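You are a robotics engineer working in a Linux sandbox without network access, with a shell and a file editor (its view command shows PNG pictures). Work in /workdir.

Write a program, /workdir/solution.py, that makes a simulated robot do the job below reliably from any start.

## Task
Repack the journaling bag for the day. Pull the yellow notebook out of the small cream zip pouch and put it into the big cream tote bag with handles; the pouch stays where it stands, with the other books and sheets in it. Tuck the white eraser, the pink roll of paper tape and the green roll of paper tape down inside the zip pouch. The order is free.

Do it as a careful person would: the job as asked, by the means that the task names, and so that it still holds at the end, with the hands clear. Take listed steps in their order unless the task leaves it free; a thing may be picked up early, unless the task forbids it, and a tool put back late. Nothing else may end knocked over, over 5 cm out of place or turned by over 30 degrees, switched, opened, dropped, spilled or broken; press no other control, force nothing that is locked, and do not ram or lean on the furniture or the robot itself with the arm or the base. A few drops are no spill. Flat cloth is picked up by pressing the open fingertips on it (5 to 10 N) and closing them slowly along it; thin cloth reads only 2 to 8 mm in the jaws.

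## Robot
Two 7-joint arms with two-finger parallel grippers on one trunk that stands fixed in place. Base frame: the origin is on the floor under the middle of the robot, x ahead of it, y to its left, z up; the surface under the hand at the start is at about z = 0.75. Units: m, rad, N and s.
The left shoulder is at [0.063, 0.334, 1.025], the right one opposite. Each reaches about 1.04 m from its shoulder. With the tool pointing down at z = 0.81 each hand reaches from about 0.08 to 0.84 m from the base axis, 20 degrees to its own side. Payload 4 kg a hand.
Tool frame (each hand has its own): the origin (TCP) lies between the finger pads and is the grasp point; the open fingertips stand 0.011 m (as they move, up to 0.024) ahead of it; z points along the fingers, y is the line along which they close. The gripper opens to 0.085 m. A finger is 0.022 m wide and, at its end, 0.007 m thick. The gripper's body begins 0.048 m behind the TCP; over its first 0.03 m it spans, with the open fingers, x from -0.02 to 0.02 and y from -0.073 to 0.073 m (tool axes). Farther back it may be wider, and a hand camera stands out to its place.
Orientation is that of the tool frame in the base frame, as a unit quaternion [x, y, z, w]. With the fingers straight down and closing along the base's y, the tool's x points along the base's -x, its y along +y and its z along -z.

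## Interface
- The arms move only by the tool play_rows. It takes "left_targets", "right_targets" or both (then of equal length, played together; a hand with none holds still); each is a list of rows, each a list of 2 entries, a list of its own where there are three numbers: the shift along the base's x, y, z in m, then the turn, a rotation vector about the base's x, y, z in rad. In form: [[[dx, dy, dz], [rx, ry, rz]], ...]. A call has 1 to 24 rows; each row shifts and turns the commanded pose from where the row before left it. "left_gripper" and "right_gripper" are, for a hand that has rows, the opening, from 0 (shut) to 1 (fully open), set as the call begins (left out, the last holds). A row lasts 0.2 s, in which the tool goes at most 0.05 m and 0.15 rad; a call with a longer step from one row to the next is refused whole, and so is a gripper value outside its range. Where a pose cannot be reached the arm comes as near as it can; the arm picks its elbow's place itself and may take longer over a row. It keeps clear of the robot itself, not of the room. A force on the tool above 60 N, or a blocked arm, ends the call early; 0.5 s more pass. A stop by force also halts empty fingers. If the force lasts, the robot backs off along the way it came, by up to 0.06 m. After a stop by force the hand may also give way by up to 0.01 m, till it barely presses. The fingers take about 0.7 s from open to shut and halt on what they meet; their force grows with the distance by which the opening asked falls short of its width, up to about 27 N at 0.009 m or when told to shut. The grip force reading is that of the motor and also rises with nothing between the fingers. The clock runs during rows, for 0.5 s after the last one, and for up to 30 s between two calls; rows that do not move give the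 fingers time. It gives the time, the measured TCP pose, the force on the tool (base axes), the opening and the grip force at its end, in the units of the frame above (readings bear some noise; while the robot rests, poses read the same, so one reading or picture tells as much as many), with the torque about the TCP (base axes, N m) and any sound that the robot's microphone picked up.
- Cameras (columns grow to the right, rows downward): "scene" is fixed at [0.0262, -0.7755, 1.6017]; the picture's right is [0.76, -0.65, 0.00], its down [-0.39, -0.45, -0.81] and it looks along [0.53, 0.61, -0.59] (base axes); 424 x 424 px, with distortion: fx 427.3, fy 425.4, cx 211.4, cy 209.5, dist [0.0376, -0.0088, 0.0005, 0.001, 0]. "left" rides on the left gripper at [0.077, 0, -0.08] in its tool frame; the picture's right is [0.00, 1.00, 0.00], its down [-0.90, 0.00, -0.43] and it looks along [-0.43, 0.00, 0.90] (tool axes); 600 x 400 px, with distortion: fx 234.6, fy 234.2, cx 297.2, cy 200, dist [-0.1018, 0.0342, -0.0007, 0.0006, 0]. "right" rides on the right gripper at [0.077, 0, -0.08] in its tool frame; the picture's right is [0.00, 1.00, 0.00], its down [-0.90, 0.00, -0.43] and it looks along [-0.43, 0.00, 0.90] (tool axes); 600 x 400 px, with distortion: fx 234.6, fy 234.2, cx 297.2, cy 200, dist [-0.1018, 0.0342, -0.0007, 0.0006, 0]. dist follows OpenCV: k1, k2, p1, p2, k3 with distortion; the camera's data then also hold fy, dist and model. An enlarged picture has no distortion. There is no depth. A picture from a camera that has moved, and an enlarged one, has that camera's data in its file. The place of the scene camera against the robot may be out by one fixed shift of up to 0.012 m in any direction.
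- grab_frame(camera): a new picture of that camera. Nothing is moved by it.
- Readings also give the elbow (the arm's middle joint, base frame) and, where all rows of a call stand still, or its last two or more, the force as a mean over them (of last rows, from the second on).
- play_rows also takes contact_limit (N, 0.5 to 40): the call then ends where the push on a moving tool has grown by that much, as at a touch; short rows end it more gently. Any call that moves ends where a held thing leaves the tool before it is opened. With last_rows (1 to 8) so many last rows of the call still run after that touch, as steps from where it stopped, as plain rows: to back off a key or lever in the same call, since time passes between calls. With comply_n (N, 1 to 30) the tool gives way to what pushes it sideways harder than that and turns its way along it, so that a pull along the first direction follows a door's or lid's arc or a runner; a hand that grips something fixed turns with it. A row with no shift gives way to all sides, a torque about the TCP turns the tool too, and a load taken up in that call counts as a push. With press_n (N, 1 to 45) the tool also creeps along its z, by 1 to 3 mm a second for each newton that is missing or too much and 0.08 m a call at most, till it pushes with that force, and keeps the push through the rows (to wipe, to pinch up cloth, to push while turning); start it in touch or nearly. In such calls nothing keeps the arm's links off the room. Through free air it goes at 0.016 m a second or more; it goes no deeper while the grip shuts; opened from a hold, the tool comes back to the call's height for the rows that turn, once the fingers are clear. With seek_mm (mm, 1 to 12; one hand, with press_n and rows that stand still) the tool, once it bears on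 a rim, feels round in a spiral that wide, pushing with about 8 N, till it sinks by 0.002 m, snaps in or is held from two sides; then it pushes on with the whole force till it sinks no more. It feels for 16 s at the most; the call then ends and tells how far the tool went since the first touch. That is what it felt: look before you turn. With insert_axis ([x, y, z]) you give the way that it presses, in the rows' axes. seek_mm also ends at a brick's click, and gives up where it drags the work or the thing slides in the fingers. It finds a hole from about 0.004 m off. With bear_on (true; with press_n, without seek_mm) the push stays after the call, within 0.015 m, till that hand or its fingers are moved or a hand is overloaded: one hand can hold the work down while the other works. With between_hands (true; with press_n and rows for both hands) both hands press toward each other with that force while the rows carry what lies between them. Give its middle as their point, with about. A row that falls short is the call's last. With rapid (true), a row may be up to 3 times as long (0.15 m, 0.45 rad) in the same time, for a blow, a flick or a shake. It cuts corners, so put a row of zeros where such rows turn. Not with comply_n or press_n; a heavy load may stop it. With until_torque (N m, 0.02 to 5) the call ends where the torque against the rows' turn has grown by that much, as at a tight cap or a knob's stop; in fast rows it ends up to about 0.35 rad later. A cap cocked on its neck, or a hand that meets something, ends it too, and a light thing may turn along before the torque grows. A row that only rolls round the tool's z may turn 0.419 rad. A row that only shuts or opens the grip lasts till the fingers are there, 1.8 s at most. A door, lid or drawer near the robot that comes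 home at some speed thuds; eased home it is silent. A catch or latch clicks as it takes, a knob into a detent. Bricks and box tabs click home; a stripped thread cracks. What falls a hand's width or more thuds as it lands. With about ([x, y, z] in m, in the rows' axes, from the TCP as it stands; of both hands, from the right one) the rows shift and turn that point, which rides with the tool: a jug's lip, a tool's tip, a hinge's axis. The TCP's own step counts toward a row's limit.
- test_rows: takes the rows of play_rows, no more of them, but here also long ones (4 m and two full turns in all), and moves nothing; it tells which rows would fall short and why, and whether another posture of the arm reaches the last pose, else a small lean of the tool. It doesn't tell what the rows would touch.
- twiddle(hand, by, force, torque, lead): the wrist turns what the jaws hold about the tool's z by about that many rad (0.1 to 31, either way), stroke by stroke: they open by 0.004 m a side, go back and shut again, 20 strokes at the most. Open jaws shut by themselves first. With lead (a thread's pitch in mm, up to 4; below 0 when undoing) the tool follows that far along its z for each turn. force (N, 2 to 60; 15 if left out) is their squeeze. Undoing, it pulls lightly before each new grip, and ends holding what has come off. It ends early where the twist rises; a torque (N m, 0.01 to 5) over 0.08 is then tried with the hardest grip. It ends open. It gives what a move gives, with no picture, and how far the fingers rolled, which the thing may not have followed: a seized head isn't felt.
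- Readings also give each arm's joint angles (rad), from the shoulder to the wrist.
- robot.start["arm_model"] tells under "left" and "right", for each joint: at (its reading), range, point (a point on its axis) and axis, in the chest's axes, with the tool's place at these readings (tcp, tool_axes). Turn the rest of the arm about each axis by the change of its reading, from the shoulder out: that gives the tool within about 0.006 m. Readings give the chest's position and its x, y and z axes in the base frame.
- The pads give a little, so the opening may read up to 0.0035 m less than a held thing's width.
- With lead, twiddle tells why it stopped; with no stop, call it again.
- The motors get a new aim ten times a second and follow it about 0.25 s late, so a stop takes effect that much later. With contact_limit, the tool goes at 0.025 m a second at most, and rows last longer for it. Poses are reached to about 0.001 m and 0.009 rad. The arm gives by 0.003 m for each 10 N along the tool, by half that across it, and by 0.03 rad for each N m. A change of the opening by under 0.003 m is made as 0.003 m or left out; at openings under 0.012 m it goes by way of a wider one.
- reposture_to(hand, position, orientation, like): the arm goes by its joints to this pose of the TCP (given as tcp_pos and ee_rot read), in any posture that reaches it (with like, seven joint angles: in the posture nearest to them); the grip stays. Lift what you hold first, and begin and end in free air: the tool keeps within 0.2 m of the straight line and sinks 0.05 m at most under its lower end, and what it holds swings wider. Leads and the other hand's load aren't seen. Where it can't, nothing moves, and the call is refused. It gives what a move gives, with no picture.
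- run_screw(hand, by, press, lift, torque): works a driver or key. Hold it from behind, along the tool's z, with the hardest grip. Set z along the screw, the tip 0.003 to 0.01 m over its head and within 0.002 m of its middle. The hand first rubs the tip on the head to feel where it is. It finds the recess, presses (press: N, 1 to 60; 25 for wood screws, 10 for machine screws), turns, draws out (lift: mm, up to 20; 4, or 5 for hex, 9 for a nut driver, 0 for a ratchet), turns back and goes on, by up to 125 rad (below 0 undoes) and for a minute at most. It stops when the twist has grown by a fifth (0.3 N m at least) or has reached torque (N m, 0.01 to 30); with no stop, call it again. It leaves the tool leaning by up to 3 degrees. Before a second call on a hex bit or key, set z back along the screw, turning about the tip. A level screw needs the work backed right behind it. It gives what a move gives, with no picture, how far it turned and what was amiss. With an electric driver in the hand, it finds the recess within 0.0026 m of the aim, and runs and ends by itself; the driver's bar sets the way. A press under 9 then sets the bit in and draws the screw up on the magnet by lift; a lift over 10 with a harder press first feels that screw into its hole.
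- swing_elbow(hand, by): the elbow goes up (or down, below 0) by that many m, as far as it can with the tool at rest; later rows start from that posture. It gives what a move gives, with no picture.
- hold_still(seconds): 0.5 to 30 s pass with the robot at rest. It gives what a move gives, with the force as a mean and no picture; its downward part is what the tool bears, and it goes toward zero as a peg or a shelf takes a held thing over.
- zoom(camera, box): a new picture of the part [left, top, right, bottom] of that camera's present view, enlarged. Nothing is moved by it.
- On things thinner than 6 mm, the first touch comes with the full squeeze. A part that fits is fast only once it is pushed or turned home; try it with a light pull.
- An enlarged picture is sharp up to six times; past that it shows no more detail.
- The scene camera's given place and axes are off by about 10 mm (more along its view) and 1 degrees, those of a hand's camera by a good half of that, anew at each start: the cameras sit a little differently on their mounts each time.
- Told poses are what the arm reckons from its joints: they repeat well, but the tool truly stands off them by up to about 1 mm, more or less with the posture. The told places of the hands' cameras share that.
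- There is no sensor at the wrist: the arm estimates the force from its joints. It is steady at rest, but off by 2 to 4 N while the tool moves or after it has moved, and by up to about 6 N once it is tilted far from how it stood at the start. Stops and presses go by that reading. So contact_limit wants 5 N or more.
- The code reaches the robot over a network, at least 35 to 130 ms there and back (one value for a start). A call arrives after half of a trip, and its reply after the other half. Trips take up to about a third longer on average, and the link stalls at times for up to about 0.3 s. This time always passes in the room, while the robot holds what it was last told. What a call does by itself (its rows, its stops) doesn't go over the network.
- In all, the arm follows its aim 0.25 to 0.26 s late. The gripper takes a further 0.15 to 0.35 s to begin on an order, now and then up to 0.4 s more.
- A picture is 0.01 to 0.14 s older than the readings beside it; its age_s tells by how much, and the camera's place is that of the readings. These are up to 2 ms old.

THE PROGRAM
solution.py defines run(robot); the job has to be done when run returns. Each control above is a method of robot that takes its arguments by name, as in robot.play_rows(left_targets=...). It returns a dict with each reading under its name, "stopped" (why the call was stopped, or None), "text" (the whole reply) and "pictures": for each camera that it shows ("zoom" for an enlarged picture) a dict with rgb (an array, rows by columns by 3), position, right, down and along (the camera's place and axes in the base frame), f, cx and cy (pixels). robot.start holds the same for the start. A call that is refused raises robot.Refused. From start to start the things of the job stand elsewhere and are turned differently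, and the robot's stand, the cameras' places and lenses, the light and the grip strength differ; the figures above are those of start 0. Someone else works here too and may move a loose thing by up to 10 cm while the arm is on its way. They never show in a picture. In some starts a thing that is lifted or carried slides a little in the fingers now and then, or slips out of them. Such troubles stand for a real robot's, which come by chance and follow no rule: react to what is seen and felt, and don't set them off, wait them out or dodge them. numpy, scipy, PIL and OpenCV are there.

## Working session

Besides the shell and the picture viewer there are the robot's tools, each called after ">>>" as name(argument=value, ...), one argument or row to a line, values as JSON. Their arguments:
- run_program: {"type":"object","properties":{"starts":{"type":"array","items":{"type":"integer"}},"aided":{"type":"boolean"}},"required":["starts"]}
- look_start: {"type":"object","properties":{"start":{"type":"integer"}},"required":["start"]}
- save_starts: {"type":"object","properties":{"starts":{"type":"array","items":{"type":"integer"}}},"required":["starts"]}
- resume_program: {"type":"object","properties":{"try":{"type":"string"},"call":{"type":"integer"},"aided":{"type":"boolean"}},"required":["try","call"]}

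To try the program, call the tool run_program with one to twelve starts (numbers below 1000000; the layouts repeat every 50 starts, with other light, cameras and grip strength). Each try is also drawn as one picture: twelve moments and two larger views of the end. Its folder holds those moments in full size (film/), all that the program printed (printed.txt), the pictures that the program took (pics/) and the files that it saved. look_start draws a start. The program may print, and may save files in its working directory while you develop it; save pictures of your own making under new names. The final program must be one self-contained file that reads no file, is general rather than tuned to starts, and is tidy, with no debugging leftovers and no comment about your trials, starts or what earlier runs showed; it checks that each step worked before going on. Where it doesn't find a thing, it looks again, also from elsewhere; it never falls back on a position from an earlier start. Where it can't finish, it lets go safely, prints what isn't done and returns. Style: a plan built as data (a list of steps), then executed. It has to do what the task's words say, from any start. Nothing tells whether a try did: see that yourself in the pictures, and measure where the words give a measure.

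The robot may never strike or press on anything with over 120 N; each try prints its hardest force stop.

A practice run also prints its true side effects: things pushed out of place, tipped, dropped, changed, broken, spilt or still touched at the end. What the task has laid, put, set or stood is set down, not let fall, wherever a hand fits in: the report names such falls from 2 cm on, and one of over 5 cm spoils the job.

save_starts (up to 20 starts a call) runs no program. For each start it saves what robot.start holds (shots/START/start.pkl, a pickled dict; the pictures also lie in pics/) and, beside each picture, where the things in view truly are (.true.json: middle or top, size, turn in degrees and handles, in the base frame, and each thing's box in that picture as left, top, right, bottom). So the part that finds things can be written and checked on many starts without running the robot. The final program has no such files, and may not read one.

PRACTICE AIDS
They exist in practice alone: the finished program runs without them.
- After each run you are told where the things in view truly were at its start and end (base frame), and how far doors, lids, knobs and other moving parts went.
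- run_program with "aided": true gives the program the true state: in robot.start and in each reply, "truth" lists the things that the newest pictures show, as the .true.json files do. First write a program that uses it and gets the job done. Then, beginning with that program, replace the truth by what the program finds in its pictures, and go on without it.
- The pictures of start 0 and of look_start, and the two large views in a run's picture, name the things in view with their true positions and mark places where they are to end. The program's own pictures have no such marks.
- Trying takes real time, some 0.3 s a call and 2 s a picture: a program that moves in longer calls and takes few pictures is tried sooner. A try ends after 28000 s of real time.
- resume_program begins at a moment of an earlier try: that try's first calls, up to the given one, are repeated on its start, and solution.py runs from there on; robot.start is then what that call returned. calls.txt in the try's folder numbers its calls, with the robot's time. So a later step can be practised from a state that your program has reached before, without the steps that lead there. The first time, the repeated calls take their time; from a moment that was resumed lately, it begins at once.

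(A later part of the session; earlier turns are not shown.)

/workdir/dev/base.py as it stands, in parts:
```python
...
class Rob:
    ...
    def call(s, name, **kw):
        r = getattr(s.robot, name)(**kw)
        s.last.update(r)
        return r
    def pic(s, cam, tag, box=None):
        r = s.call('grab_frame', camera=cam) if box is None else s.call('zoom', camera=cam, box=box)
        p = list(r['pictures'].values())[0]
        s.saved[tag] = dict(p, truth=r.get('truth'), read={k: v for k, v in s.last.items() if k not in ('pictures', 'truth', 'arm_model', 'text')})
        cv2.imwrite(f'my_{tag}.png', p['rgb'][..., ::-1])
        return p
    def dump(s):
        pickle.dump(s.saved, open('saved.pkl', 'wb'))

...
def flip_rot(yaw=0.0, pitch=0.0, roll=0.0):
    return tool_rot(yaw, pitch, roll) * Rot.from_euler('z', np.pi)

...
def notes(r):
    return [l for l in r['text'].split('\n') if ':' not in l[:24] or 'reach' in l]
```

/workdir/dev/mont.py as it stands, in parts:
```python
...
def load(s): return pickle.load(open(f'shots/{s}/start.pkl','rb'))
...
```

```bash
cd /workdir; cat dev/e9.py; cat dev/lay.py; python3 dev/lay.py; ls runs
```

```text
def run(robot):
    R = Rob(robot); A = R.right
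    be = np.radians(50); yaw = np.radians(-7.6)
    inhand = np.array([-0.005, 0, 0.0206])
    pick = flip_rot(0, be)
    lead = inhand + pick.inv().apply([0.021, 0, -0.0075])
    v = np.array([-np.sin(yaw), np.cos(yaw), 0])
    S = np.array([0.665, -0.4522, 0.855])
    def pose(lv, lz, ga):
        rot = flip_rot(yaw + np.pi / 2, be - np.pi / 2 + np.radians(ga))
        return S + v * lv * 1e-3 + [0, 0, lz * 1e-3] - rot.apply(lead), rot
    def path(pts, **kw):
        p, r = A.pos, A.rot; rows = []
        for (a, b, n) in pts:
            rows += [[((a - p) / n).tolist(), ((b * r.inv()).as_rotvec() / n).tolist()]] * n; p, r = a, b
        return R.call('play_rows', right_targets=rows, **kw)
    def tell(tag):
        e = A.pos + A.rot.apply(lead) - S
        print(tag, 'lead v %.1f z %.1f' % (e @ v * 1e3, e[2] * 1e3), 'F', A.force, 'stop', bool(R.last['stopped']), 'w', A.width)
    def truth(tag):
        R.pic('scene', tag, [300, 265, 370, 335])
        print('   ', [(t['name'][:5], t['centre'], t.get('tilt')) for t in R.saved[tag]['truth'] if t['name'] in ('washi tape roll', 'white memo book', 'grey notebook', 'canvas zip pouch') and t['centre'][0] > 0.6])
    for d in [-1.5, 1.5]:
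        A.go(*pose(-7.5 + d, 6, 0), step=0.01)
        path([(*pose(-7.5 + d, -15, 0), 12)], contact_limit=5); tell('straight %g' % d)
        A.go(A.pos + [0, 0, 0.02], step=0.01)
    truth('s')
    for d in [0, 1.5, -1.5, 3, -3]:
        A.go(*pose(-3.5 + d, 5, 20), step=0.01)
        path([(*pose(-3.5 + d, -3.0, 20), 4), (*pose(-9.5 + d, -3.5, 12), 4), (*pose(-10 + d, -7, 5), 3), (*pose(-7.5 + d, -9, 0), 2), (*pose(-7.5 + d, -15, 0), 4)], contact_limit=5); tell('edge %g' % d)
        truth('e%g' % d)
        A.go(A.pos + [0, 0, 0.025], step=0.01)
    truth('z')
import json,pickle,glob,numpy as np,cv2
for s in range(50):
    d=pickle.load(open(f'shots/{s}/start.pkl','rb'))
    T={}
    for c in ['scene','left','right']:
        for t in json.load(open(f'shots/{s}/pics/000_{c}.true.json'))['things']:
            T[(t['name'],tuple(t['centre']))]=t
    o=f"{s:2d} L{d['left_tcp_pos']} R{d['right_tcp_pos']}\n    "
    for (n,c),t in sorted(T.items()):
        o+=f" {n.split()[-1][:5]}{list(c)}" + (f"y{t['yaw']:.0f}" if 'yaw' in t and 'washi' not in n else '')
    print(o)
 0 L[0.459, -0.0234, 1.1492] R[0.3112, -0.4454, 1.1944]
     bag[0.968, -0.276, 0.834] pouch[0.671, -0.455, 0.808] erase[0.296, -0.218, 0.756]y-161 roll[0.452, -0.069, 0.757] roll[0.48, -0.378, 0.757] noteb[0.677, -0.456, 0.808]y82
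 1 L[0.336, 0.1698, 1.2251] R[0.3643, -0.0919, 1.1493]
     bag[1.018, 0.174, 0.834] pouch[0.721, -0.005, 0.808] erase[0.506, -0.125, 0.756]y-146 roll[0.555, 0.297, 0.757] roll[0.61, 0.179, 0.757] noteb[0.727, -0.006, 0.808]y82
 2 L[0.3546, 0.1262, 1.1492] R[0.3979, -0.2302, 1.1831]
     bag[0.968, -0.076, 0.834] pouch[0.671, -0.255, 0.808] erase[0.233, -0.092, 0.756]y-147 roll[0.467, 0.17, 0.757] roll[0.791, 0.116, 0.757] noteb[0.677, -0.256, 0.808]y82
 3 L[0.3585, 0.114, 1.1491] R[0.3045, -0.2209, 1.2383]
     bag[0.968, -0.026, 0.834] pouch[0.671, -0.205, 0.808] erase[0.492, -0.061, 0.756]y-133 roll[0.421, 0.082, 0.757] roll[0.592, -0.076, 0.757] noteb[0.677, -0.206, 0.808]y82
 4 L[0.3735, 0.2678, 1.204] R[0.3559, -0.1203, 1.1492]
     bag[0.968, 0.124, 0.834] pouch[0.671, -0.055, 0.808] erase[0.484, 0.131, 0.756]y31 roll[0.456, 0.365, 0.757] roll[0.663, 0.13, 0.757] noteb[0.677, -0.056, 0.808]y82
 5 L[0.3404, 0.1601, 1.1738] R[0.3543, -0.1265, 1.149]
     bag[0.968, 0.124, 0.834] pouch[0.671, -0.055, 0.808] erase[0.346, -0.159, 0.756]y144 roll[0.435, 0.153, 0.757] roll[0.534, -0.087, 0.757] noteb[0.677, -0.056, 0.808]y82
 6 L[0.3475, 0.1435, 1.1826] R[0.4052, -0.217, 1.1704]
     bag[0.968, -0.026, 0.834] pouch[0.671, -0.205, 0.808] erase[0.629, -0.111, 0.756]y-69 card[0.666, -0.231, 0.807] sheet[0.663, -0.229, 0.807] sheet[0.663, -0.228, 0.805] roll[0.401, 0.228, 0.757] roll[0.711, 0.183, 0.757] noteb[0.677, -0.206, 0.808]y82
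 7 L[0.3547, 0.1256, 1.1767] R[0.3367, -0.167, 1.1956]
     bag[0.968, 0.024, 0.834] pouch[0.671, -0.155, 0.808] erase[0.22, -0.147, 0.756]y96 roll[0.323, 0.098, 0.757] roll[0.517, 0.294, 0.757] noteb[0.677, -0.156, 0.808]y82
 8 L[0.4152, 0.197, 1.1492] R[0.4278, -0.1693, 1.1494]
     bag[0.968, 0.124, 0.834] pouch[0.671, -0.055, 0.808] erase[0.318, 0.013, 0.756]y-125 noteb[0.67, -0.07, 0.802]y83 cover[0.671, -0.062, 0.803] card[0.666, -0.082, 0.807] pen[0.56, -0.321, 0.76]y-142 book[0.593, -0.283, 0.752]y-45 cover[0.594, -0.284, 0.755] sheet[0.663, -0.079, 0.807] sheet[0.663, -0.078, 0.805] roll[0.638, -0.16, 0.757] roll[0.767, 0.33, 0.757] noteb[0.677, -0.056, 0.808]y82 cover[0.678, -0.049, 0.807] pull[0.759, -0.078, 0.877]
 9 L[0.4592, -0.023, 1.1741] R[0.3485, -0.4164, 1.1691]
     bag[0.968, -0.176, 0.834] pouch[0.671, -0.355, 0.808] erase[0.421, -0.367, 0.756]y145 roll[0.69, -0.156, 0.757] roll[0.724, -0.241, 0.757] noteb[0.677, -0.356, 0.808]y82
10 L[0.4195, 0.1888, 1.1492] R[0.3511, -0.1347, 1.1984]
     bag[0.968, 0.024, 0.834] pouch[0.671, -0.155, 0.808] erase[0.458, 0.037, 0.756]y-32 roll[0.701, 0.09, 0.757] roll[0.804, 0.24, 0.757] noteb[0.677, -0.156, 0.808]y82
11 L[0.4086, 0.2092, 1.1491] R[0.312, -0.5718, 1.1492]
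     bag[1.018, 0.024, 0.834] pouch[0.721, -0.155, 0.808] erase[0.578, -0.08, 0.756]y128 roll[0.632, 0.154, 0.757] roll[0.708, 0.183, 0.757] noteb[0.727, -0.156, 0.808]y82
12 L[0.4595, -0.0231, 1.1496] R[0.4392, -0.4472, 1.1496]
     bag[0.968, -0.276, 0.834] pouch[0.671, -0.455, 0.808] erase[0.327, -0.234, 0.756]y28 noteb[0.67, -0.47, 0.802]y83 cover[0.671, -0.462, 0.803] card[0.666, -0.482, 0.807] slide[0.763, -0.465, 0.875]y169 sheet[0.663, -0.479, 0.807] sheet[0.663, -0.478, 0.805] roll[0.495, -0.077, 0.757] roll[0.602, -0.31, 0.757] book[0.679, -0.44, 0.803]y-89 cover[0.679, -0.433, 0.804] noteb[0.677, -0.456, 0.808]y82 cover[0.678, -0.449, 0.807] pull[0.759, -0.478, 0.877]
13 L[0.3585, 0.4085, 1.2126] R[0.3979, -0.4188, 1.1493]
     bag[0.968, 0.324, 0.834] pouch[0.671, 0.145, 0.808] erase[0.312, 0.501, 0.756]y-89 roll[0.511, 0.528, 0.757] roll[0.653, 0.53, 0.757] noteb[0.677, 0.144, 0.808]y82
14 L[0.459, 0.0252, 1.1493] R[0.3994, -0.3686, 1.149]
     cover[0.679, -0.328, 0.8] bag[0.968, -0.176, 0.834] pouch[0.671, -0.355, 0.808] erase[0.385, -0.095, 0.756]y48 noteb[0.67, -0.37, 0.802]y83 cover[0.671, -0.362, 0.803] card[0.666, -0.382, 0.807] sheet[0.663, -0.379, 0.807] sheet[0.663, -0.378, 0.805] roll[0.626, -0.141, 0.757] roll[0.776, -0.027, 0.757] book[0.679, -0.34, 0.803]y-89 cover[0.679, -0.333, 0.804] noteb[0.677, -0.356, 0.808]y82 cover[0.678, -0.349, 0.807]
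15 L[0.3678, 0.0791, 1.1491] R[0.3887, -0.2463, 1.1853]
     bag[0.968, -0.076, 0.834] pouch[0.671, -0.255, 0.808] erase[0.375, -0.373, 0.756]y-159 roll[0.575, 0.187, 0.757] roll[0.673, -0.109, 0.757] noteb[0.677, -0.256, 0.808]y82
16 L[0.456, 0.0602, 1.1492] R[0.2839, -0.2468, 1.248]
     bag[0.968, -0.176, 0.834] pouch[0.671, -0.355, 0.808] erase[0.469, -0.354, 0.756]y-53 roll[0.315, 0.085, 0.757] roll[0.493, -0.193, 0.757] noteb[0.677, -0.356, 0.808]y82
17 L[0.3422, 0.1568, 1.2107] R[0.3992, -0.2277, 1.1492]
     album[0.679, -0.23, 0.799]y-97 cover[0.679, -0.228, 0.8] bag[0.968, -0.076, 0.834] pouch[0.671, -0.255, 0.808] erase[0.46, 0.126, 0.756]y163 noteb[0.67, -0.27, 0.802]y83 cover[0.671, -0.262, 0.803] card[0.666, -0.281, 0.807] sheet[0.663, -0.279, 0.807] sheet[0.663, -0.278, 0.805] roll[0.531, 0.022, 0.757] roll[0.56, 0.255, 0.757] book[0.679, -0.239, 0.803]y-89 cover[0.68, -0.233, 0.804] noteb[0.677, -0.256, 0.808]y82 cover[0.678, -0.249, 0.807]
18 L[0.3674, 0.0792, 1.149] R[0.3062, -0.2187, 1.2408]
     bag[0.968, -0.076, 0.834] pouch[0.671, -0.255, 0.808] erase[0.34, -0.205, 0.756]y166 roll[0.603, -0.029, 0.757] roll[0.728, -0.143, 0.757] noteb[0.677, -0.256, 0.808]y82
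19 L[0.3725, 0.2694, 1.1491] R[0.3705, -0.0631, 1.1876]
     bag[0.968, 0.124, 0.834] pouch[0.671, -0.055, 0.808] erase[0.239, 0.062, 0.756]y58 roll[0.553, 0.319, 0.757] roll[0.694, 0.212, 0.757] noteb[0.677, -0.056, 0.808]y82
20 L[0.3442, 0.1515, 1.1812] R[0.3328, -0.549, 1.15]
     bag[0.968, 0.124, 0.834] pouch[0.671, -0.055, 0.808] erase[0.432, -0.148, 0.756]y-156 roll[0.451, 0.196, 0.757] roll[0.547, 0.227, 0.757] noteb[0.677, -0.056, 0.808]y82
21 L[0.3966, 0.2333, 1.1492] R[0.3612, -0.1045, 1.1727]
     bag[0.968, 0.124, 0.834] pouch[0.671, -0.055, 0.808] erase[0.278, 0.022, 0.756]y-102 roll[0.495, 0.429, 0.757] roll[0.643, 0.222, 0.757] noteb[0.677, -0.056, 0.808]y82
22 L[0.3451, 0.1495, 1.2275] R[0.3933, -0.238, 1.1818]
     bag[0.968, 0.024, 0.834] pouch[0.671, -0.155, 0.808] erase[0.611, -0.047, 0.756]y-142 roll[0.512, 0.139, 0.757] roll[0.696, 0.007, 0.757] noteb[0.677, -0.156, 0.808]y82
23 L[0.4275, 0.1696, 1.1491] R[0.3592, -0.1117, 1.1837]
     bag[0.968, 0.074, 0.834] pouch[0.671, -0.105, 0.808] erase[0.308, -0.123, 0.756]y35 roll[0.53, 0.166, 0.757] roll[0.635, 0.234, 0.757] noteb[0.677, -0.106, 0.808]y82
24 L[0.3442, 0.1509, 1.2278] R[0.3593, -0.111, 1.1914]
     bag[0.968, 0.124, 0.834] pouch[0.671, -0.055, 0.808] erase[0.528, 0.09, 0.756]y-120 roll[0.667, 0.06, 0.757] roll[0.776, 0.287, 0.757] noteb[0.677, -0.056, 0.808]y82
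25 L[0.365, 0.0879, 1.1491] R[0.3875, -0.2477, 1.149]
     bag[0.968, -0.076, 0.834] pouch[0.671, -0.255, 0.808] erase[0.41, -0.242, 0.756]y-142 noteb[0.67, -0.27, 0.802]y83 cover[0.671, -0.262, 0.803] card[0.666, -0.282, 0.807] sheet[0.663, -0.279, 0.807] sheet[0.663, -0.278, 0.805] roll[0.419, -0.007, 0.757] roll[0.498, 0.239, 0.757] noteb[0.677, -0.256, 0.808]y82 cover[0.678, -0.249, 0.807]
26 L[0.3866, 0.2486, 1.1494] R[0.3613, -0.1051, 1.1497]
     bag[0.968, 0.124, 0.834] pouch[0.671, -0.055, 0.808] erase[0.261, 0.111, 0.756]y-50 roll[0.319, -0.023, 0.757] roll[0.374, 0.327, 0.757] noteb[0.677, -0.056, 0.808]y82
27 L[0.4303, 0.1621, 1.1493] R[0.4042, -0.2195, 1.1727]
     bag[0.968, -0.026, 0.834] pouch[0.671, -0.205, 0.808] erase[0.358, -0.015, 0.756]y-171 card[0.666, -0.232, 0.807] sheet[0.663, -0.229, 0.807] sheet[0.663, -0.228, 0.805] roll[0.517, 0.15, 0.757] roll[0.581, -0.117, 0.757] noteb[0.677, -0.206, 0.808]y82
28 L[0.3564, 0.1215, 1.2007] R[0.3222, -0.1939, 1.2074]
     bag[0.968, -0.076, 0.834] pouch[0.671, -0.255, 0.808] erase[0.468, -0.168, 0.756]y-78 roll[0.453, -0.028, 0.757] roll[0.7, 0.16, 0.757] noteb[0.677, -0.256, 0.808]y82
29 L[0.4291, 0.1656, 1.1487] R[0.353, -0.13, 1.2169]
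     bag[0.968, 0.074, 0.834] pouch[0.671, -0.105, 0.808] erase[0.478, -0.135, 0.756]y64 roll[0.357, 0.119, 0.757] roll[0.404, 0.243, 0.757] noteb[0.677, -0.106, 0.808]y82
30 L[0.3371, 0.1673, 1.1758] R[0.3456, -0.1485, 1.1963]
     bag[0.968, 0.124, 0.834] pouch[0.671, -0.055, 0.808] erase[0.515, -0.059, 0.756]y-137 roll[0.491, 0.02, 0.757] roll[0.673, 0.116, 0.757] noteb[0.677, -0.056, 0.808]y82
31 L[0.3735, 0.3949, 1.1834] R[0.3718, 0.0599, 1.1697]
     bag[0.968, 0.424, 0.834] pouch[0.671, 0.245, 0.808] erase[0.286, 0.154, 0.756]y149 roll[0.324, 0.5, 0.757] roll[0.456, 0.315, 0.757] noteb[0.677, 0.244, 0.808]y82
32 L[0.3581, 0.115, 1.1495] R[0.3974, -0.2324, 1.1777]
     bag[0.968, -0.076, 0.834] pouch[0.671, -0.255, 0.808] erase[0.463, -0.186, 0.756]y-119 roll[0.488, 0.216, 0.757] roll[0.697, -0.061, 0.757] noteb[0.677, -0.256, 0.808]y82
33 L[0.3733, 0.395, 1.1832] R[0.3757, -0.0045, 1.2228]
     bag[0.968, 0.324, 0.834] pouch[0.671, 0.145, 0.808] erase[0.267, 0.202, 0.756]y-180 roll[0.429, 0.218, 0.757] roll[0.53, 0.699, 0.757] noteb[0.677, 0.144, 0.808]y82
34 L[0.3598, 0.1102, 1.1492] R[0.419, -0.1895, 1.1492]
     cover[0.679, -0.128, 0.8] bag[0.968, 0.024, 0.834] pouch[0.671, -0.155, 0.808] erase[0.404, -0.15, 0.756]y-147 noteb[0.67, -0.17, 0.802]y83 cover[0.671, -0.162, 0.803] sheet[0.663, -0.179, 0.807] sheet[0.663, -0.178, 0.805] roll[0.701, 0.017, 0.757] roll[0.767, 0.028, 0.757] book[0.679, -0.14, 0.803]y-89 cover[0.68, -0.133, 0.804] noteb[0.677, -0.156, 0.808]y82 cover[0.678, -0.149, 0.807] pull[0.759, -0.178, 0.877]
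35 L[0.4135, 0.201, 1.1494] R[0.3624, -0.1013, 1.1493]
     bag[0.968, 0.024, 0.834] pouch[0.671, -0.155, 0.808] erase[0.54, 0.164, 0.756]y32 roll[0.619, 0.155, 0.757] roll[0.833, 0.238, 0.757] noteb[0.677, -0.156, 0.808]y82
36 L[0.3726, -0.0539, 1.1726] R[0.3756, -0.5023, 1.1487]
     bag[0.968, -0.276, 0.834] pouch[0.671, -0.455, 0.808] erase[0.266, -0.463, 0.756]y153 card[0.666, -0.481, 0.807] sheet[0.663, -0.479, 0.807] sheet[0.663, -0.478, 0.805] roll[0.439, -0.094, 0.757] roll[0.731, -0.213, 0.757] noteb[0.677, -0.456, 0.808]y82
37 L[0.4214, 0.1829, 1.1492] R[0.3203, -0.5647, 1.1491]
     bag[0.968, 0.024, 0.834] pouch[0.671, -0.155, 0.808] erase[0.401, -0.111, 0.756]y156 roll[0.497, 0.128, 0.757] roll[0.545, 0.354, 0.757] noteb[0.677, -0.156, 0.808]y82
38 L[0.4, 0.2273, 1.1489] R[0.4198, -0.188, 1.1487]
     cover[0.679, -0.128, 0.8] bag[0.968, 0.024, 0.834] pouch[0.671, -0.155, 0.808] erase[0.386, 0.011, 0.756]y41 noteb[0.67, -0.17, 0.802]y83 cover[0.671, -0.162, 0.803] card[0.666, -0.182, 0.807] sheet[0.663, -0.179, 0.807] sheet[0.663, -0.178, 0.805] roll[0.45, 0.169, 0.757] roll[0.77, 0.189, 0.757] book[0.679, -0.14, 0.803]y-89 cover[0.68, -0.133, 0.804] noteb[0.677, -0.156, 0.808]y82 cover[0.678, -0.149, 0.807] pull[0.759, -0.178, 0.877]
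39 L[0.3713, 0.2718, 1.1731] R[0.3651, -0.0924, 1.1728]
     bag[0.968, 0.124, 0.834] pouch[0.671, -0.055, 0.808] erase[0.43, -0.046, 0.756]y145 roll[0.379, 0.391, 0.757] roll[0.459, 0.281, 0.757] noteb[0.677, -0.056, 0.808]y82
40 L[0.3615, 0.1042, 1.1942] R[0.2947, -0.5888, 1.1699]
     bag[0.968, -0.076, 0.834] pouch[0.671, -0.255, 0.808] erase[0.248, 0.044, 0.756]y127 roll[0.472, 0.265, 0.757] roll[0.554, -0.004, 0.757] noteb[0.677, -0.256, 0.808]y82
41 L[0.3364, 0.168, 1.1845] R[0.3528, -0.131, 1.2176]
     bag[0.968, 0.124, 0.834] pouch[0.671, -0.055, 0.808] erase[0.354, 0.02, 0.756]y-145 roll[0.489, 0.223, 0.757] roll[0.676, 0.146, 0.757] noteb[0.677, -0.056, 0.808]y82
42 L[0.3141, 0.2066, 1.2322] R[0.3439, -0.534, 1.1492]
     bag[0.968, 0.074, 0.834] pouch[0.671, -0.105, 0.808] erase[0.64, 0.255, 0.756]y81 roll[0.504, 0.005, 0.757] roll[0.562, 0.416, 0.757] noteb[0.677, -0.106, 0.808]y82
43 L[0.3223, 0.4375, 1.1919] R[0.4602, -0.0021, 1.1765]
     pen[0.587, -0.027, 0.761]y43 bag[0.968, 0.424, 0.834] pouch[0.672, 0.245, 0.808] erase[0.629, 0.383, 0.756]y-6 highl[0.609, -0.037, 0.765]y43 pouch[0.582, -0.035, 0.765] pen[0.56, -0.021, 0.76]y-142 pen[0.612, -0.06, 0.761]y-137 book[0.593, 0.017, 0.752]y-45 cover[0.594, 0.016, 0.755] roll[0.556, 0.35, 0.757] roll[0.629, 0.508, 0.757] noteb[0.677, 0.244, 0.808]y82
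44 L[0.3584, 0.1138, 1.1492] R[0.4156, -0.1966, 1.1498]
     pen[0.587, -0.327, 0.761]y43 bag[0.968, 0.124, 0.834] pouch[0.671, -0.055, 0.808] erase[0.55, -0.118, 0.756]y6 noteb[0.67, -0.07, 0.802]y83 card[0.666, -0.082, 0.807] pouch[0.582, -0.335, 0.765] pen[0.56, -0.321, 0.76]y-142 book[0.593, -0.283, 0.752]y-45 cover[0.594, -0.284, 0.755] sheet[0.663, -0.079, 0.807] sheet[0.663, -0.078, 0.805] roll[0.47, 0.085, 0.757] roll[0.725, 0.037, 0.757] noteb[0.677, -0.056, 0.808]y82
45 L[0.3717, 0.0582, 1.191] R[0.3917, -0.2422, 1.1492]
     bag[0.968, -0.076, 0.834] pouch[0.671, -0.255, 0.808] erase[0.449, -0.341, 0.756]y49 noteb[0.67, -0.27, 0.802]y83 cover[0.671, -0.262, 0.803] sheet[0.663, -0.278, 0.805] roll[0.443, 0.184, 0.757] roll[0.467, 0.096, 0.757] noteb[0.677, -0.256, 0.808]y82 cover[0.678, -0.249, 0.807]
46 L[0.4208, 0.1849, 1.1493] R[0.4255, -0.1733, 1.149]
     bag[0.968, 0.124, 0.834] pouch[0.671, -0.055, 0.808] erase[0.644, 0.039, 0.756]y165 noteb[0.67, -0.07, 0.802]y83 cover[0.671, -0.062, 0.803] card[0.666, -0.082, 0.807] pen[0.56, -0.321, 0.76]y-142 book[0.593, -0.283, 0.752]y-45 cover[0.594, -0.284, 0.755] sheet[0.663, -0.079, 0.807] sheet[0.663, -0.078, 0.805] roll[0.528, -0.081, 0.757] roll[0.72, 0.018, 0.757] noteb[0.677, -0.056, 0.808]y82 cover[0.678, -0.049, 0.807] pull[0.759, -0.078, 0.877]
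47 L[0.3026, 0.2231, 1.2296] R[0.3565, -0.1207, 1.15]
     bag[0.968, 0.124, 0.834] pouch[0.671, -0.055, 0.808] erase[0.367, 0.179, 0.756]y-63 roll[0.238, 0.257, 0.757] roll[0.506, 0.064, 0.757] noteb[0.677, -0.056, 0.808]y82
48 L[0.3568, 0.1198, 1.1491] R[0.3342, -0.1725, 1.1952]
     bag[0.968, 0.024, 0.834] pouch[0.671, -0.155, 0.808] erase[0.391, -0.151, 0.756]y59 roll[0.406, 0.211, 0.757] roll[0.519, 0.287, 0.757] noteb[0.677, -0.156, 0.808]y82
49 L[0.3696, 0.0713, 1.1492] R[0.3251, -0.1893, 1.2322]
     bag[0.968, -0.076, 0.834] pouch[0.671, -0.255, 0.808] erase[0.404, -0.268, 0.756]y61 roll[0.297, -0.036, 0.757] roll[0.35, 0.182, 0.757] noteb[0.677, -0.256, 0.808]y82
002_start1
005_start0
006_start0
007_start0
008_start0
009_start0
010_start0
011_start0
012_start0
013_start0
014_start0
015_start0
```

```bash
cd /workdir; ls runs/006_start0 runs/015_start0 runs/009_start0 v; cat shots/0/pics/000_right.true.json | head -c 2500; python3 -c "
import pickle
d=pickle.load(open('runs/006_start0/saved.pkl','rb'))
for k,p in d.items(): print(k,p['rgb'].shape,p['position'],p['along'],p['f'])
"
```

```text
runs/006_start0:
calls.txt
film
film.png
my_p0.png
my_p0z.png
my_p1.png
my_p1z.png
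my_p2.png
my_p2z.png
my_p3.png
my_p3z.png
my_p4.png
my_p4z.png
my_t0.png
my_t0z.png
my_t1.png
my_t1z.png
my_t2.png
my_t2z.png
my_t3.png
my_t3z.png
my_t4.png
my_t4z.png
pics
printed.txt
saved.pkl
solution.py

runs/009_start0:
calls.txt
film
film.png
my_a.png
my_b.png
my_bh.png
my_c780.png
my_c795.png
my_c810.png
my_c825.png
my_c840.png
my_c855.png
my_dh.png
pics
printed.txt
saved.pkl
solution.py

runs/015_start0:
calls.txt
film
film.png
my_e-1.5.png
my_e-3.png
my_e0.png
my_e1.5.png
my_e3.png
my_s.png
my_z.png
pics
printed.txt
solution.py

v:
a.png
b.png
{"time_s": 0.0, "things": [{"name": "yellow notebook", "centre": [0.677, -0.456, 0.808], "size": [0.114, 0.156, 0.01], "yaw": 82.0, "tilt": 90, "foot_top_z": [0.751, 0.865], "box": [285, 267, 297, 314]}, {"name": "canvas tote bag", "centre": [0.968, -0.276, 0.834], "corners": [[1.055, -0.398, 0.751], [1.05, -0.152, 0.751], [0.81, -0.212, 0.901], [0.821, -0.365, 0.893]], "top_z": 0.959, "box": [300, 303, 400, 404]}, {"name": "eraser", "centre": [0.296, -0.218, 0.756], "size": [0.062, 0.022, 0.012], "yaw": -161.0, "tilt": 0, "foot_top_z": [0.75, 0.762], "box": [392, 112, 409, 143]}, {"name": "canvas zip pouch", "centre": [0.671, -0.455, 0.808], "corners": [[0.759, -0.435, 0.75], [0.592, -0.413, 0.75], [0.583, -0.476, 0.751], [0.751, -0.499, 0.75]], "top_z": 0.878, "box": [274, 237, 310, 325]}, {"name": "washi tape roll", "centre": [0.48, -0.378, 0.757], "size": [0.042, 0.042, 0.015], "yaw": 70.0, "tilt": 0, "foot_top_z": [0.75, 0.765], "box": [315, 194, 332, 212]}, {"name": "washi tape roll", "centre": [0.452, -0.069, 0.757], "size": [0.042, 0.042, 0.015], "yaw": -22.0, "tilt": 0, "foot_top_z": [0.75, 0.765], "box": [437, 185, 457, 202]}]}p0 (400, 600, 3) [ 0.6713 -0.4555  1.1379] [ 7.0e-04  3.7e-03 -1.0e+00] 234.6
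p0z (396, 600, 3) [ 0.6713 -0.4555  1.1379] [ 7.0e-04  3.8e-03 -1.0e+00] 756.4
p1 (400, 600, 3) [ 0.6711 -0.3363  1.1091] [ 0.0034 -0.4211 -0.907 ] 234.6
p1z (396, 600, 3) [ 0.6713 -0.3359  1.1087] [ 0.0035 -0.4207 -0.9072] 558.4
p2 (400, 600, 3) [ 0.6718 -0.5735  1.1072] [-7.000e-04  4.153e-01 -9.096e-01] 234.6
p2z (396, 600, 3) [ 0.6719 -0.5733  1.1072] [-8.000e-04  4.158e-01 -9.094e-01] 558.4
p3 (400, 600, 3) [ 0.5217 -0.4556  1.1082] [ 0.4984 -0.0011 -0.8669] 234.6
p3z (396, 600, 3) [ 0.5217 -0.4555  1.1081] [ 0.4982 -0.0009 -0.867 ] 558.4
p4 (400, 600, 3) [ 0.781  -0.4556  1.1104] [-0.3804  0.0049 -0.9248] 234.6
p4z (396, 600, 3) [ 0.781  -0.4558  1.1106] [-0.3801  0.0048 -0.9249] 558.4
t0 (400, 600, 3) [ 0.768  -0.2763  1.1947] [ 0.5333 -0.0051 -0.8459] 234.6
t0z (396, 600, 3) [ 0.768  -0.2763  1.1948] [ 0.5338 -0.005  -0.8456] 439.3
t1 (400, 600, 3) [ 0.8692 -0.2769  1.2142] [ 2.880e-01  4.000e-04 -9.576e-01] 234.6
t1z (396, 600, 3) [ 0.8692 -0.2769  1.2142] [ 2.880e-01  4.000e-04 -9.576e-01] 439.3
t2 (400, 600, 3) [ 0.818  -0.1183  1.1849] [ 0.3944 -0.4189 -0.8179] 234.6
t2z (396, 600, 3) [ 0.8178 -0.1159  1.1841] [ 0.395  -0.4179 -0.8182] 439.3
t3 (400, 600, 3) [ 0.8188 -0.4714  1.1832] [ 0.3788  0.4988 -0.7795] 234.6
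t3z (396, 600, 3) [ 0.8188 -0.4714  1.1833] [ 0.3789  0.4987 -0.7795] 439.3
t4 (400, 600, 3) [ 0.9278 -0.2789  1.1831] [ 0.3073  0.0028 -0.9517] 234.6
t4z (396, 600, 3) [ 0.9278 -0.2788  1.1831] [ 0.3072  0.0029 -0.9517] 439.3
```

View /workdir/start0/pics/000_scene.png

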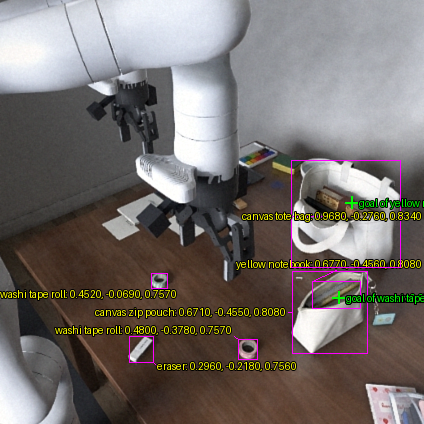

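```bash
cd /workdir; cat dev/grid.py; R=runs/006_start0; python3 dev/grid.py v/a.png 2 600 $R/my_p0.png $R/my_p0z.png $R/my_p1z.png $R/my_p3z.png $R/my_t0z.png $R/my_t1z.png
```

```text
import sys,cv2,numpy as np
def grid(ims,cols,w=None):
    if w: ims=[cv2.resize(i,(w,int(i.shape[0]*w/i.shape[1])),interpolation=cv2.INTER_AREA if w<i.shape[1] else cv2.INTER_CUBIC) for i in ims]
    H=max(i.shape[0] for i in ims); W=max(i.shape[1] for i in ims)
    rows=(len(ims)+cols-1)//cols
    o=np.zeros((rows*H,cols*W,3),np.uint8)
    for k,i in enumerate(ims):
        o[k//cols*H:k//cols*H+i.shape[0],k%cols*W:k%cols*W+i.shape[1]]=i
    return o
if __name__=='__main__':
    out,cols,w=sys.argv[1],int(sys.argv[2]),int(sys.argv[3])
    ims=[]
    for f in sys.argv[4:]:
        i=cv2.imread(f); cv2.putText(i,'/'.join(f.split('/')[-2:])[-28:],(3,14),0,0.45,(0,255,255),1); ims.append(i)
    cv2.imwrite(out,grid(ims,cols,w or None))
```

View /workdir/v/a.png

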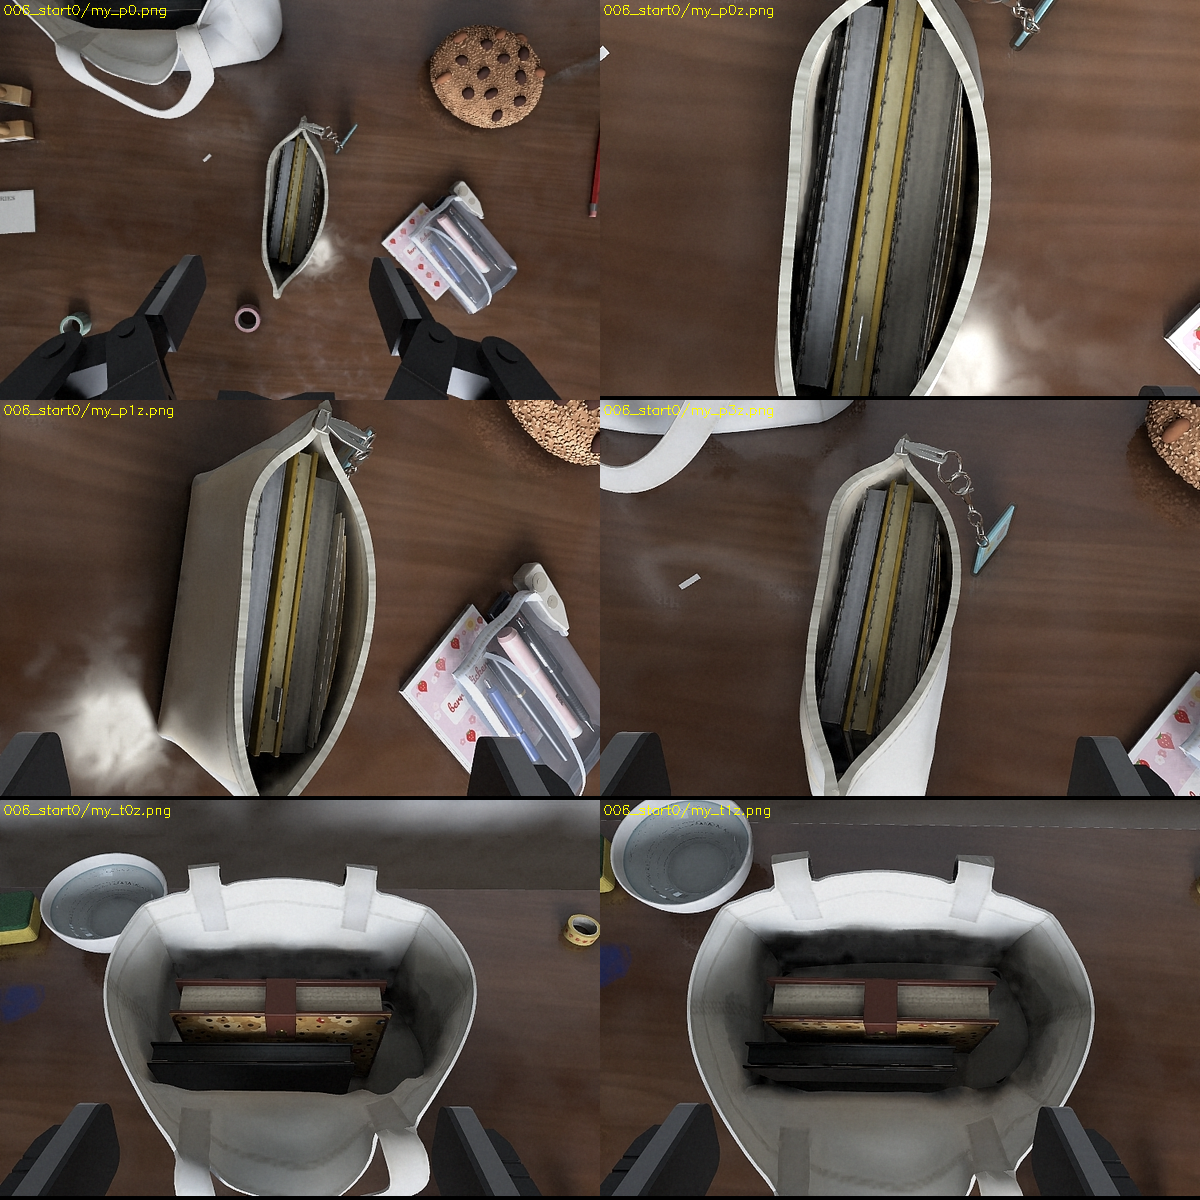

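```bash
cd /workdir; python3 -c "
import pickle,numpy as np
np.set_printoptions(precision=4,suppress=True)
d=pickle.load(open('shots/0/start.pkl','rb'))
print(d.keys())
for k,v in d['arm_model']['right'].items(): print(k,v)
print({k:v for k,v in d['pictures']['right'].items() if k!='rgb'})
"; grep -l test_rows dev/*; grep -h -i -A3 "rows would\|fall short\|reach" runs/*/printed.txt | cut -c1-400 | head -30; cat dev/e5.py | head -60
```

```text
dict_keys(['stopped', 'text', 'time', 'left_tcp_pos', 'left_ee_rot', 'left_wrist_force', 'left_wrist_torque', 'left_grip_width', 'left_grasp_force', 'left_joint angles', 'left_elbow', 'right_tcp_pos', 'right_ee_rot', 'right_wrist_force', 'right_wrist_torque', 'right_grip_width', 'right_grasp_force', 'right_joint angles', 'right_elbow', 'chest position', 'chest axes', 'pictures', 'arm_model'])
at [-0.62954, -0.07453, -0.1686, 1.45334, -0.01588, 1.76016, -2.68362]
range [[-3.05433, 3.05433], [-2.19911, 2.19911], [-3.05433, 3.05433], [0.03491, 2.53073], [-3.05433, 3.05433], [-2.04204, 2.04204], [-3.05433, 3.05433]]
point [[0.06, -0.33, -0.1284], [0.0568, -0.3343, 0.0], [0.0404, -0.3303, 0.2098], [0.0306, -0.3154, 0.4195], [0.2169, -0.4003, 0.459], [0.3102, -0.4462, 0.4791], [0.3108, -0.4457, 0.3116]]
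axis [[0.0, 0.0, 1.0], [0.5888, 0.8083, 0.0], [0.0601, -0.0438, -0.9972], [0.4452, 0.8954, -0.0125], [-0.8802, 0.435, -0.1897], [0.4425, 0.8968, 0.0031], [-0.0027, -0.0022, 1.0]]
slides [False, False, False, False, False, False, False]
tcp [0.3112, -0.4454, 0.1696]
tool_axes [[-1.0, 0.0004, -0.0027], [0.0004, 1.0, 0.0022], [0.0027, 0.0022, -1.0]]
{'position': array([ 0.2345, -0.4458,  1.274 ]), 'right': array([0.0011, 1.    , 0.002 ]), 'down': array([ 0.9014, -0.0019,  0.433 ]), 'along': array([ 0.433 ,  0.0013, -0.9014]), 'f': 234.6, 'cx': 297.2, 'cy': 200.0, 'fy': 234.2, 'dist': array([-0.1018,  0.0342, -0.0007,  0.0006,  0.    ]), 'model': 'radial', 'age_s': 0.045}
right hand out of reach, approached as far as the arm can: row 1 (row 1: joint 7 at its end (1 is at the shoulder); short by 0.032 m and 0.052 rad)
right joints allow a turn about the tool's z of: [0.0, -6.109]
chest position: [-0.0, -0.0, 1.0248]
chest axes: [[1.0, 0.0, 0.0], [0.0, 1.0, 0.0], [0.0, 0.0, 1.0]]
--
[-0.393, 1.086, -1.335, 0.454, -1.998, -1.852, 3.067] ['right hand out of reach, approached as far as the arm can: row 8 (row 8: joint 7 at its end (1 is at the shoulder); short by 0.014 m and 0.07 rad)']
t0 [ 0.79413201 -0.276       1.08608282] 4.0252376693115747e-16
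t0 right t 28.5 pos [0.7938, -0.2764, 1.0872] F [-0.2, -0.8, -1.3] T [0.34, -0.41, 0.13] w 0.0852 gf 0.0 stop None
[-0.548, 0.855, -1.295, 1.538, -1.335, -0.845, 1.847] []
def run(robot):
    R = Rob(robot); A = R.right
    names = ['yellow', 'canvas tote', 'journal', 'planner']
    def look(tag):
        A.say(tag); print(R.last['right_joint angles']); p = R.pic('scene', tag, [270, 130, 410, 270]); brief(R.saved[tag]['truth'], names)
    def pose(al): return Rot.from_euler('y', -np.radians(al)) * flip_rot(np.radians(-90), 0)
    def at(edge, al): return np.array(edge) - pose(al).apply([0, 0, 0.128])
    y = -0.265
    A.go(A.pos + [0, 0, 0.05])
    A.go([0.68, -0.4, 1.08], pose(0), step=0.02, turn=0.1); A.say()
    r = A.go(at([0.912, y, 0.95], 30), pose(30), step=0.02, turn=0.1); print(notes(r)); look('a')
    r = A.go(at([0.912, y, 0.87], 27), pose(27), step=0.01); print(notes(r)); look('b')
    R.pic('right', 'bh')
    for z, x, al in [(0.855, 0.914, 26), (0.84, 0.916, 25), (0.825, 0.917, 24), (0.81, 0.918, 23), (0.795, 0.919, 22), (0.78, 0.92, 22)]:
        r = A.go(at([x, y, z], al), pose(al), step=0.004, contact_limit=15); print(notes(r)); look('c%d' % (z * 1000))
    R.pic('right', 'dh')
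    R.dump()
```

```bash
cd /workdir; cat dev/e6.py; cat dev/e7.py; cat runs/013_start0/calls.txt | tail -30
```

```text
def run(robot):
    R = Rob(robot); A = R.right
    names = ['yellow', 'canvas tote', 'journal', 'planner']
    def look(tag):
        A.say(tag); p = R.pic('scene', tag, [270, 130, 410, 270]); brief(R.saved[tag]['truth'], names)
    def pose(al): return Rot.from_euler('y', -np.radians(al)) * flip_rot(np.radians(-90), 0)
    def at(edge, al): return np.array(edge) - pose(al).apply([0, 0, 0.128])
    y = -0.265
    for z, x, al in [(0.768, 0.919, 22)]:
        r = A.go(at([x, y, z], al), pose(al), step=0.004, contact_limit=15); look('c%d' % (z * 1000))
    A.grip(0.02); look('d')
    A.grip(0.03); look('e')
    A.go(A.pos - A.rot.apply([0, 0, 0.03]), step=0.006); look('f')
    A.go(A.pos + [-0.05, 0, 0.15], step=0.02); look('g')
    R.pic('right', 'h')
    A.go([0.83, y, 1.08], flip_rot(0, 0.7)); R.pic('right', 'i', [150, 100, 450, 300]); brief(R.saved['i']['truth'], names)
    A.go([0.67, -0.455, 1.0], flip_rot(0, 0.2)); R.pic('right', 'j', [150, 100, 450, 300]); brief(R.saved['j']['truth'], ['book', 'album', 'pouch'])
    R.dump()
def run(robot):
    R = Rob(robot); A = R.right
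    names = ['washi']
    def look(tag):
        A.say(tag); p = R.pic('scene', tag, [270, 250, 390, 370]); brief([t for t in R.saved[tag]['truth'] if t['centre'][1] < -0.2], names)
    be = np.radians(50); head = np.radians(80)
    rot = flip_rot(head, be); h = np.array([np.cos(head), np.sin(head), 0])
    c = np.array([0.48, -0.378, 0.7575])
    tcp = c - h * 0.0126; tcp[2] = 0.774
    A.go([0.6, -0.42, 1.1]); r = repost(R, 'right', tcp + [0, 0, 0.3], rot); A.say('pre'); print(R.last['right_joint angles'])
    A.go(tcp + [0, 0, 0.03], rot, grip=0.06); R.pic('right', 'a')
    A.go(tcp, rot, step=0.005, contact_limit=8); A.say('down')
    A.grip(0.03, 5); A.say('grip'); inhand = A.rot.inv().apply(c - A.pos); print(inhand)
    A.go(tcp + [0, 0, 0.2], rot); R.pic('right', 'b'); look('c')
    yaw = np.radians(-7.6)
    rot2 = flip_rot(yaw + np.pi / 2, be - np.pi / 2)
    S = np.array([0.665, -0.4518, 0.855])
    at = lambda z: S + [0, 0, z] - rot2.apply(inhand)
    r = A.go(at(0.12), rot2, step=0.03); print(notes(r)); look('d')
    r = A.go(at(0.03), rot2, step=0.02); print(notes(r)); look('e'); R.pic('right', 'eh')
    r = A.go(at(0.0), rot2, step=0.002, contact_limit=5); look('f'); R.pic('right', 'fh')
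    r = A.grip(0.052, 5); print(notes(r)); look('g')
    A.go(A.pos + [0, 0, 0.1]); look('h')
    A.go([0.67, -0.455, 1.0], flip_rot(0, 0.2)); R.pic('right', 'j', [200, 100, 400, 300]); brief(R.saved['j']['truth'], names)
    R.dump()
72 90.2 s play_rows
73 90.2 s zoom
74 90.2 s grab_frame
75 93.6 s play_rows
76 93.6 s zoom
77 95.4 s play_rows
78 95.4 s zoom
79 96.6 s play_rows
80 102.7 s reposture_to
81 104.8 s play_rows
82 104.9 s grab_frame
83 106.7 s play_rows
84 108.8 s play_rows
85 110.4 s play_rows
86 110.4 s grab_frame
87 110.5 s zoom
88 113.7 s play_rows
89 113.8 s zoom
90 115.3 s play_rows
91 115.4 s zoom
92 115.4 s grab_frame
93 118.7 s play_rows
94 118.7 s zoom
95 118.8 s grab_frame
96 120.9 s play_rows
97 121.0 s zoom
98 122.2 s play_rows
99 122.2 s zoom
100 125.3 s play_rows
101 125.5 s zoom
```

```bash
cd /workdir; cat > dev/e10.py <<'EOF'
def both(R, goals, grip=None):
    rows = {h: getattr(R, h).rows(p, r, 0.045, 0.14) for h, (p, r) in goals.items()}
    n = max(len(v) for v in rows.values())
    a = {}
    for h, v in rows.items():
        a[h + '_targets'] = [[(np.array(v[0][0]) * len(v) / n).tolist(), (np.array(v[0][1]) * len(v) / n).tolist()]] * n
        if grip is not None: a[h + '_gripper'] = grip
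    r = R.call('play_rows', **a)
    if notes(r): print(notes(r))
def run(robot):
    R = Rob(robot)
    for h in ('left', 'right'): R.saved[h + '_s'] = dict(robot.start['pictures'][h], truth=robot.start.get('truth'))
    S = dict(left=1, right=-1)
    seq = [((0.45, 0.30, 1.12), 180, 0), ((0.45, 0.30, 1.12), 90, 0), ((0.50, 0.30, 1.22), 0, 25), ((0.62, 0.30, 1.10), 0, 45)]
    for k, ((x, y, z), hd, pt) in enumerate(seq):
        both(R, {h: ((x, y * s, z), flip_rot(np.radians(hd * s), np.radians(pt))) for h, s in S.items()})
        print(k, R.last['time'], R.last['left_joint angles'], R.last['right_joint angles'])
        for h in S: R.pic(h, '%s_%d' % (h, k))
    r = robot.test_rows(right_targets=[[[0.1, 0, -0.2], [0, 0, 0]], [[0.6, 0, 0], [0, 0, 0]], [[-0.6, 0, 0], [0, 0, 4.0]]])
    print({k: v for k, v in r.items() if k not in ('truth',)})
    r = robot.test_rows(right_targets=[[[0.1, 0, -0.2], [0, 0, 0]]])
    print({k: v for k, v in r.items() if k not in ('truth',)})
    R.dump()
EOF
cat dev/base.py dev/e10.py > solution.py
```

```text
(no output)
```

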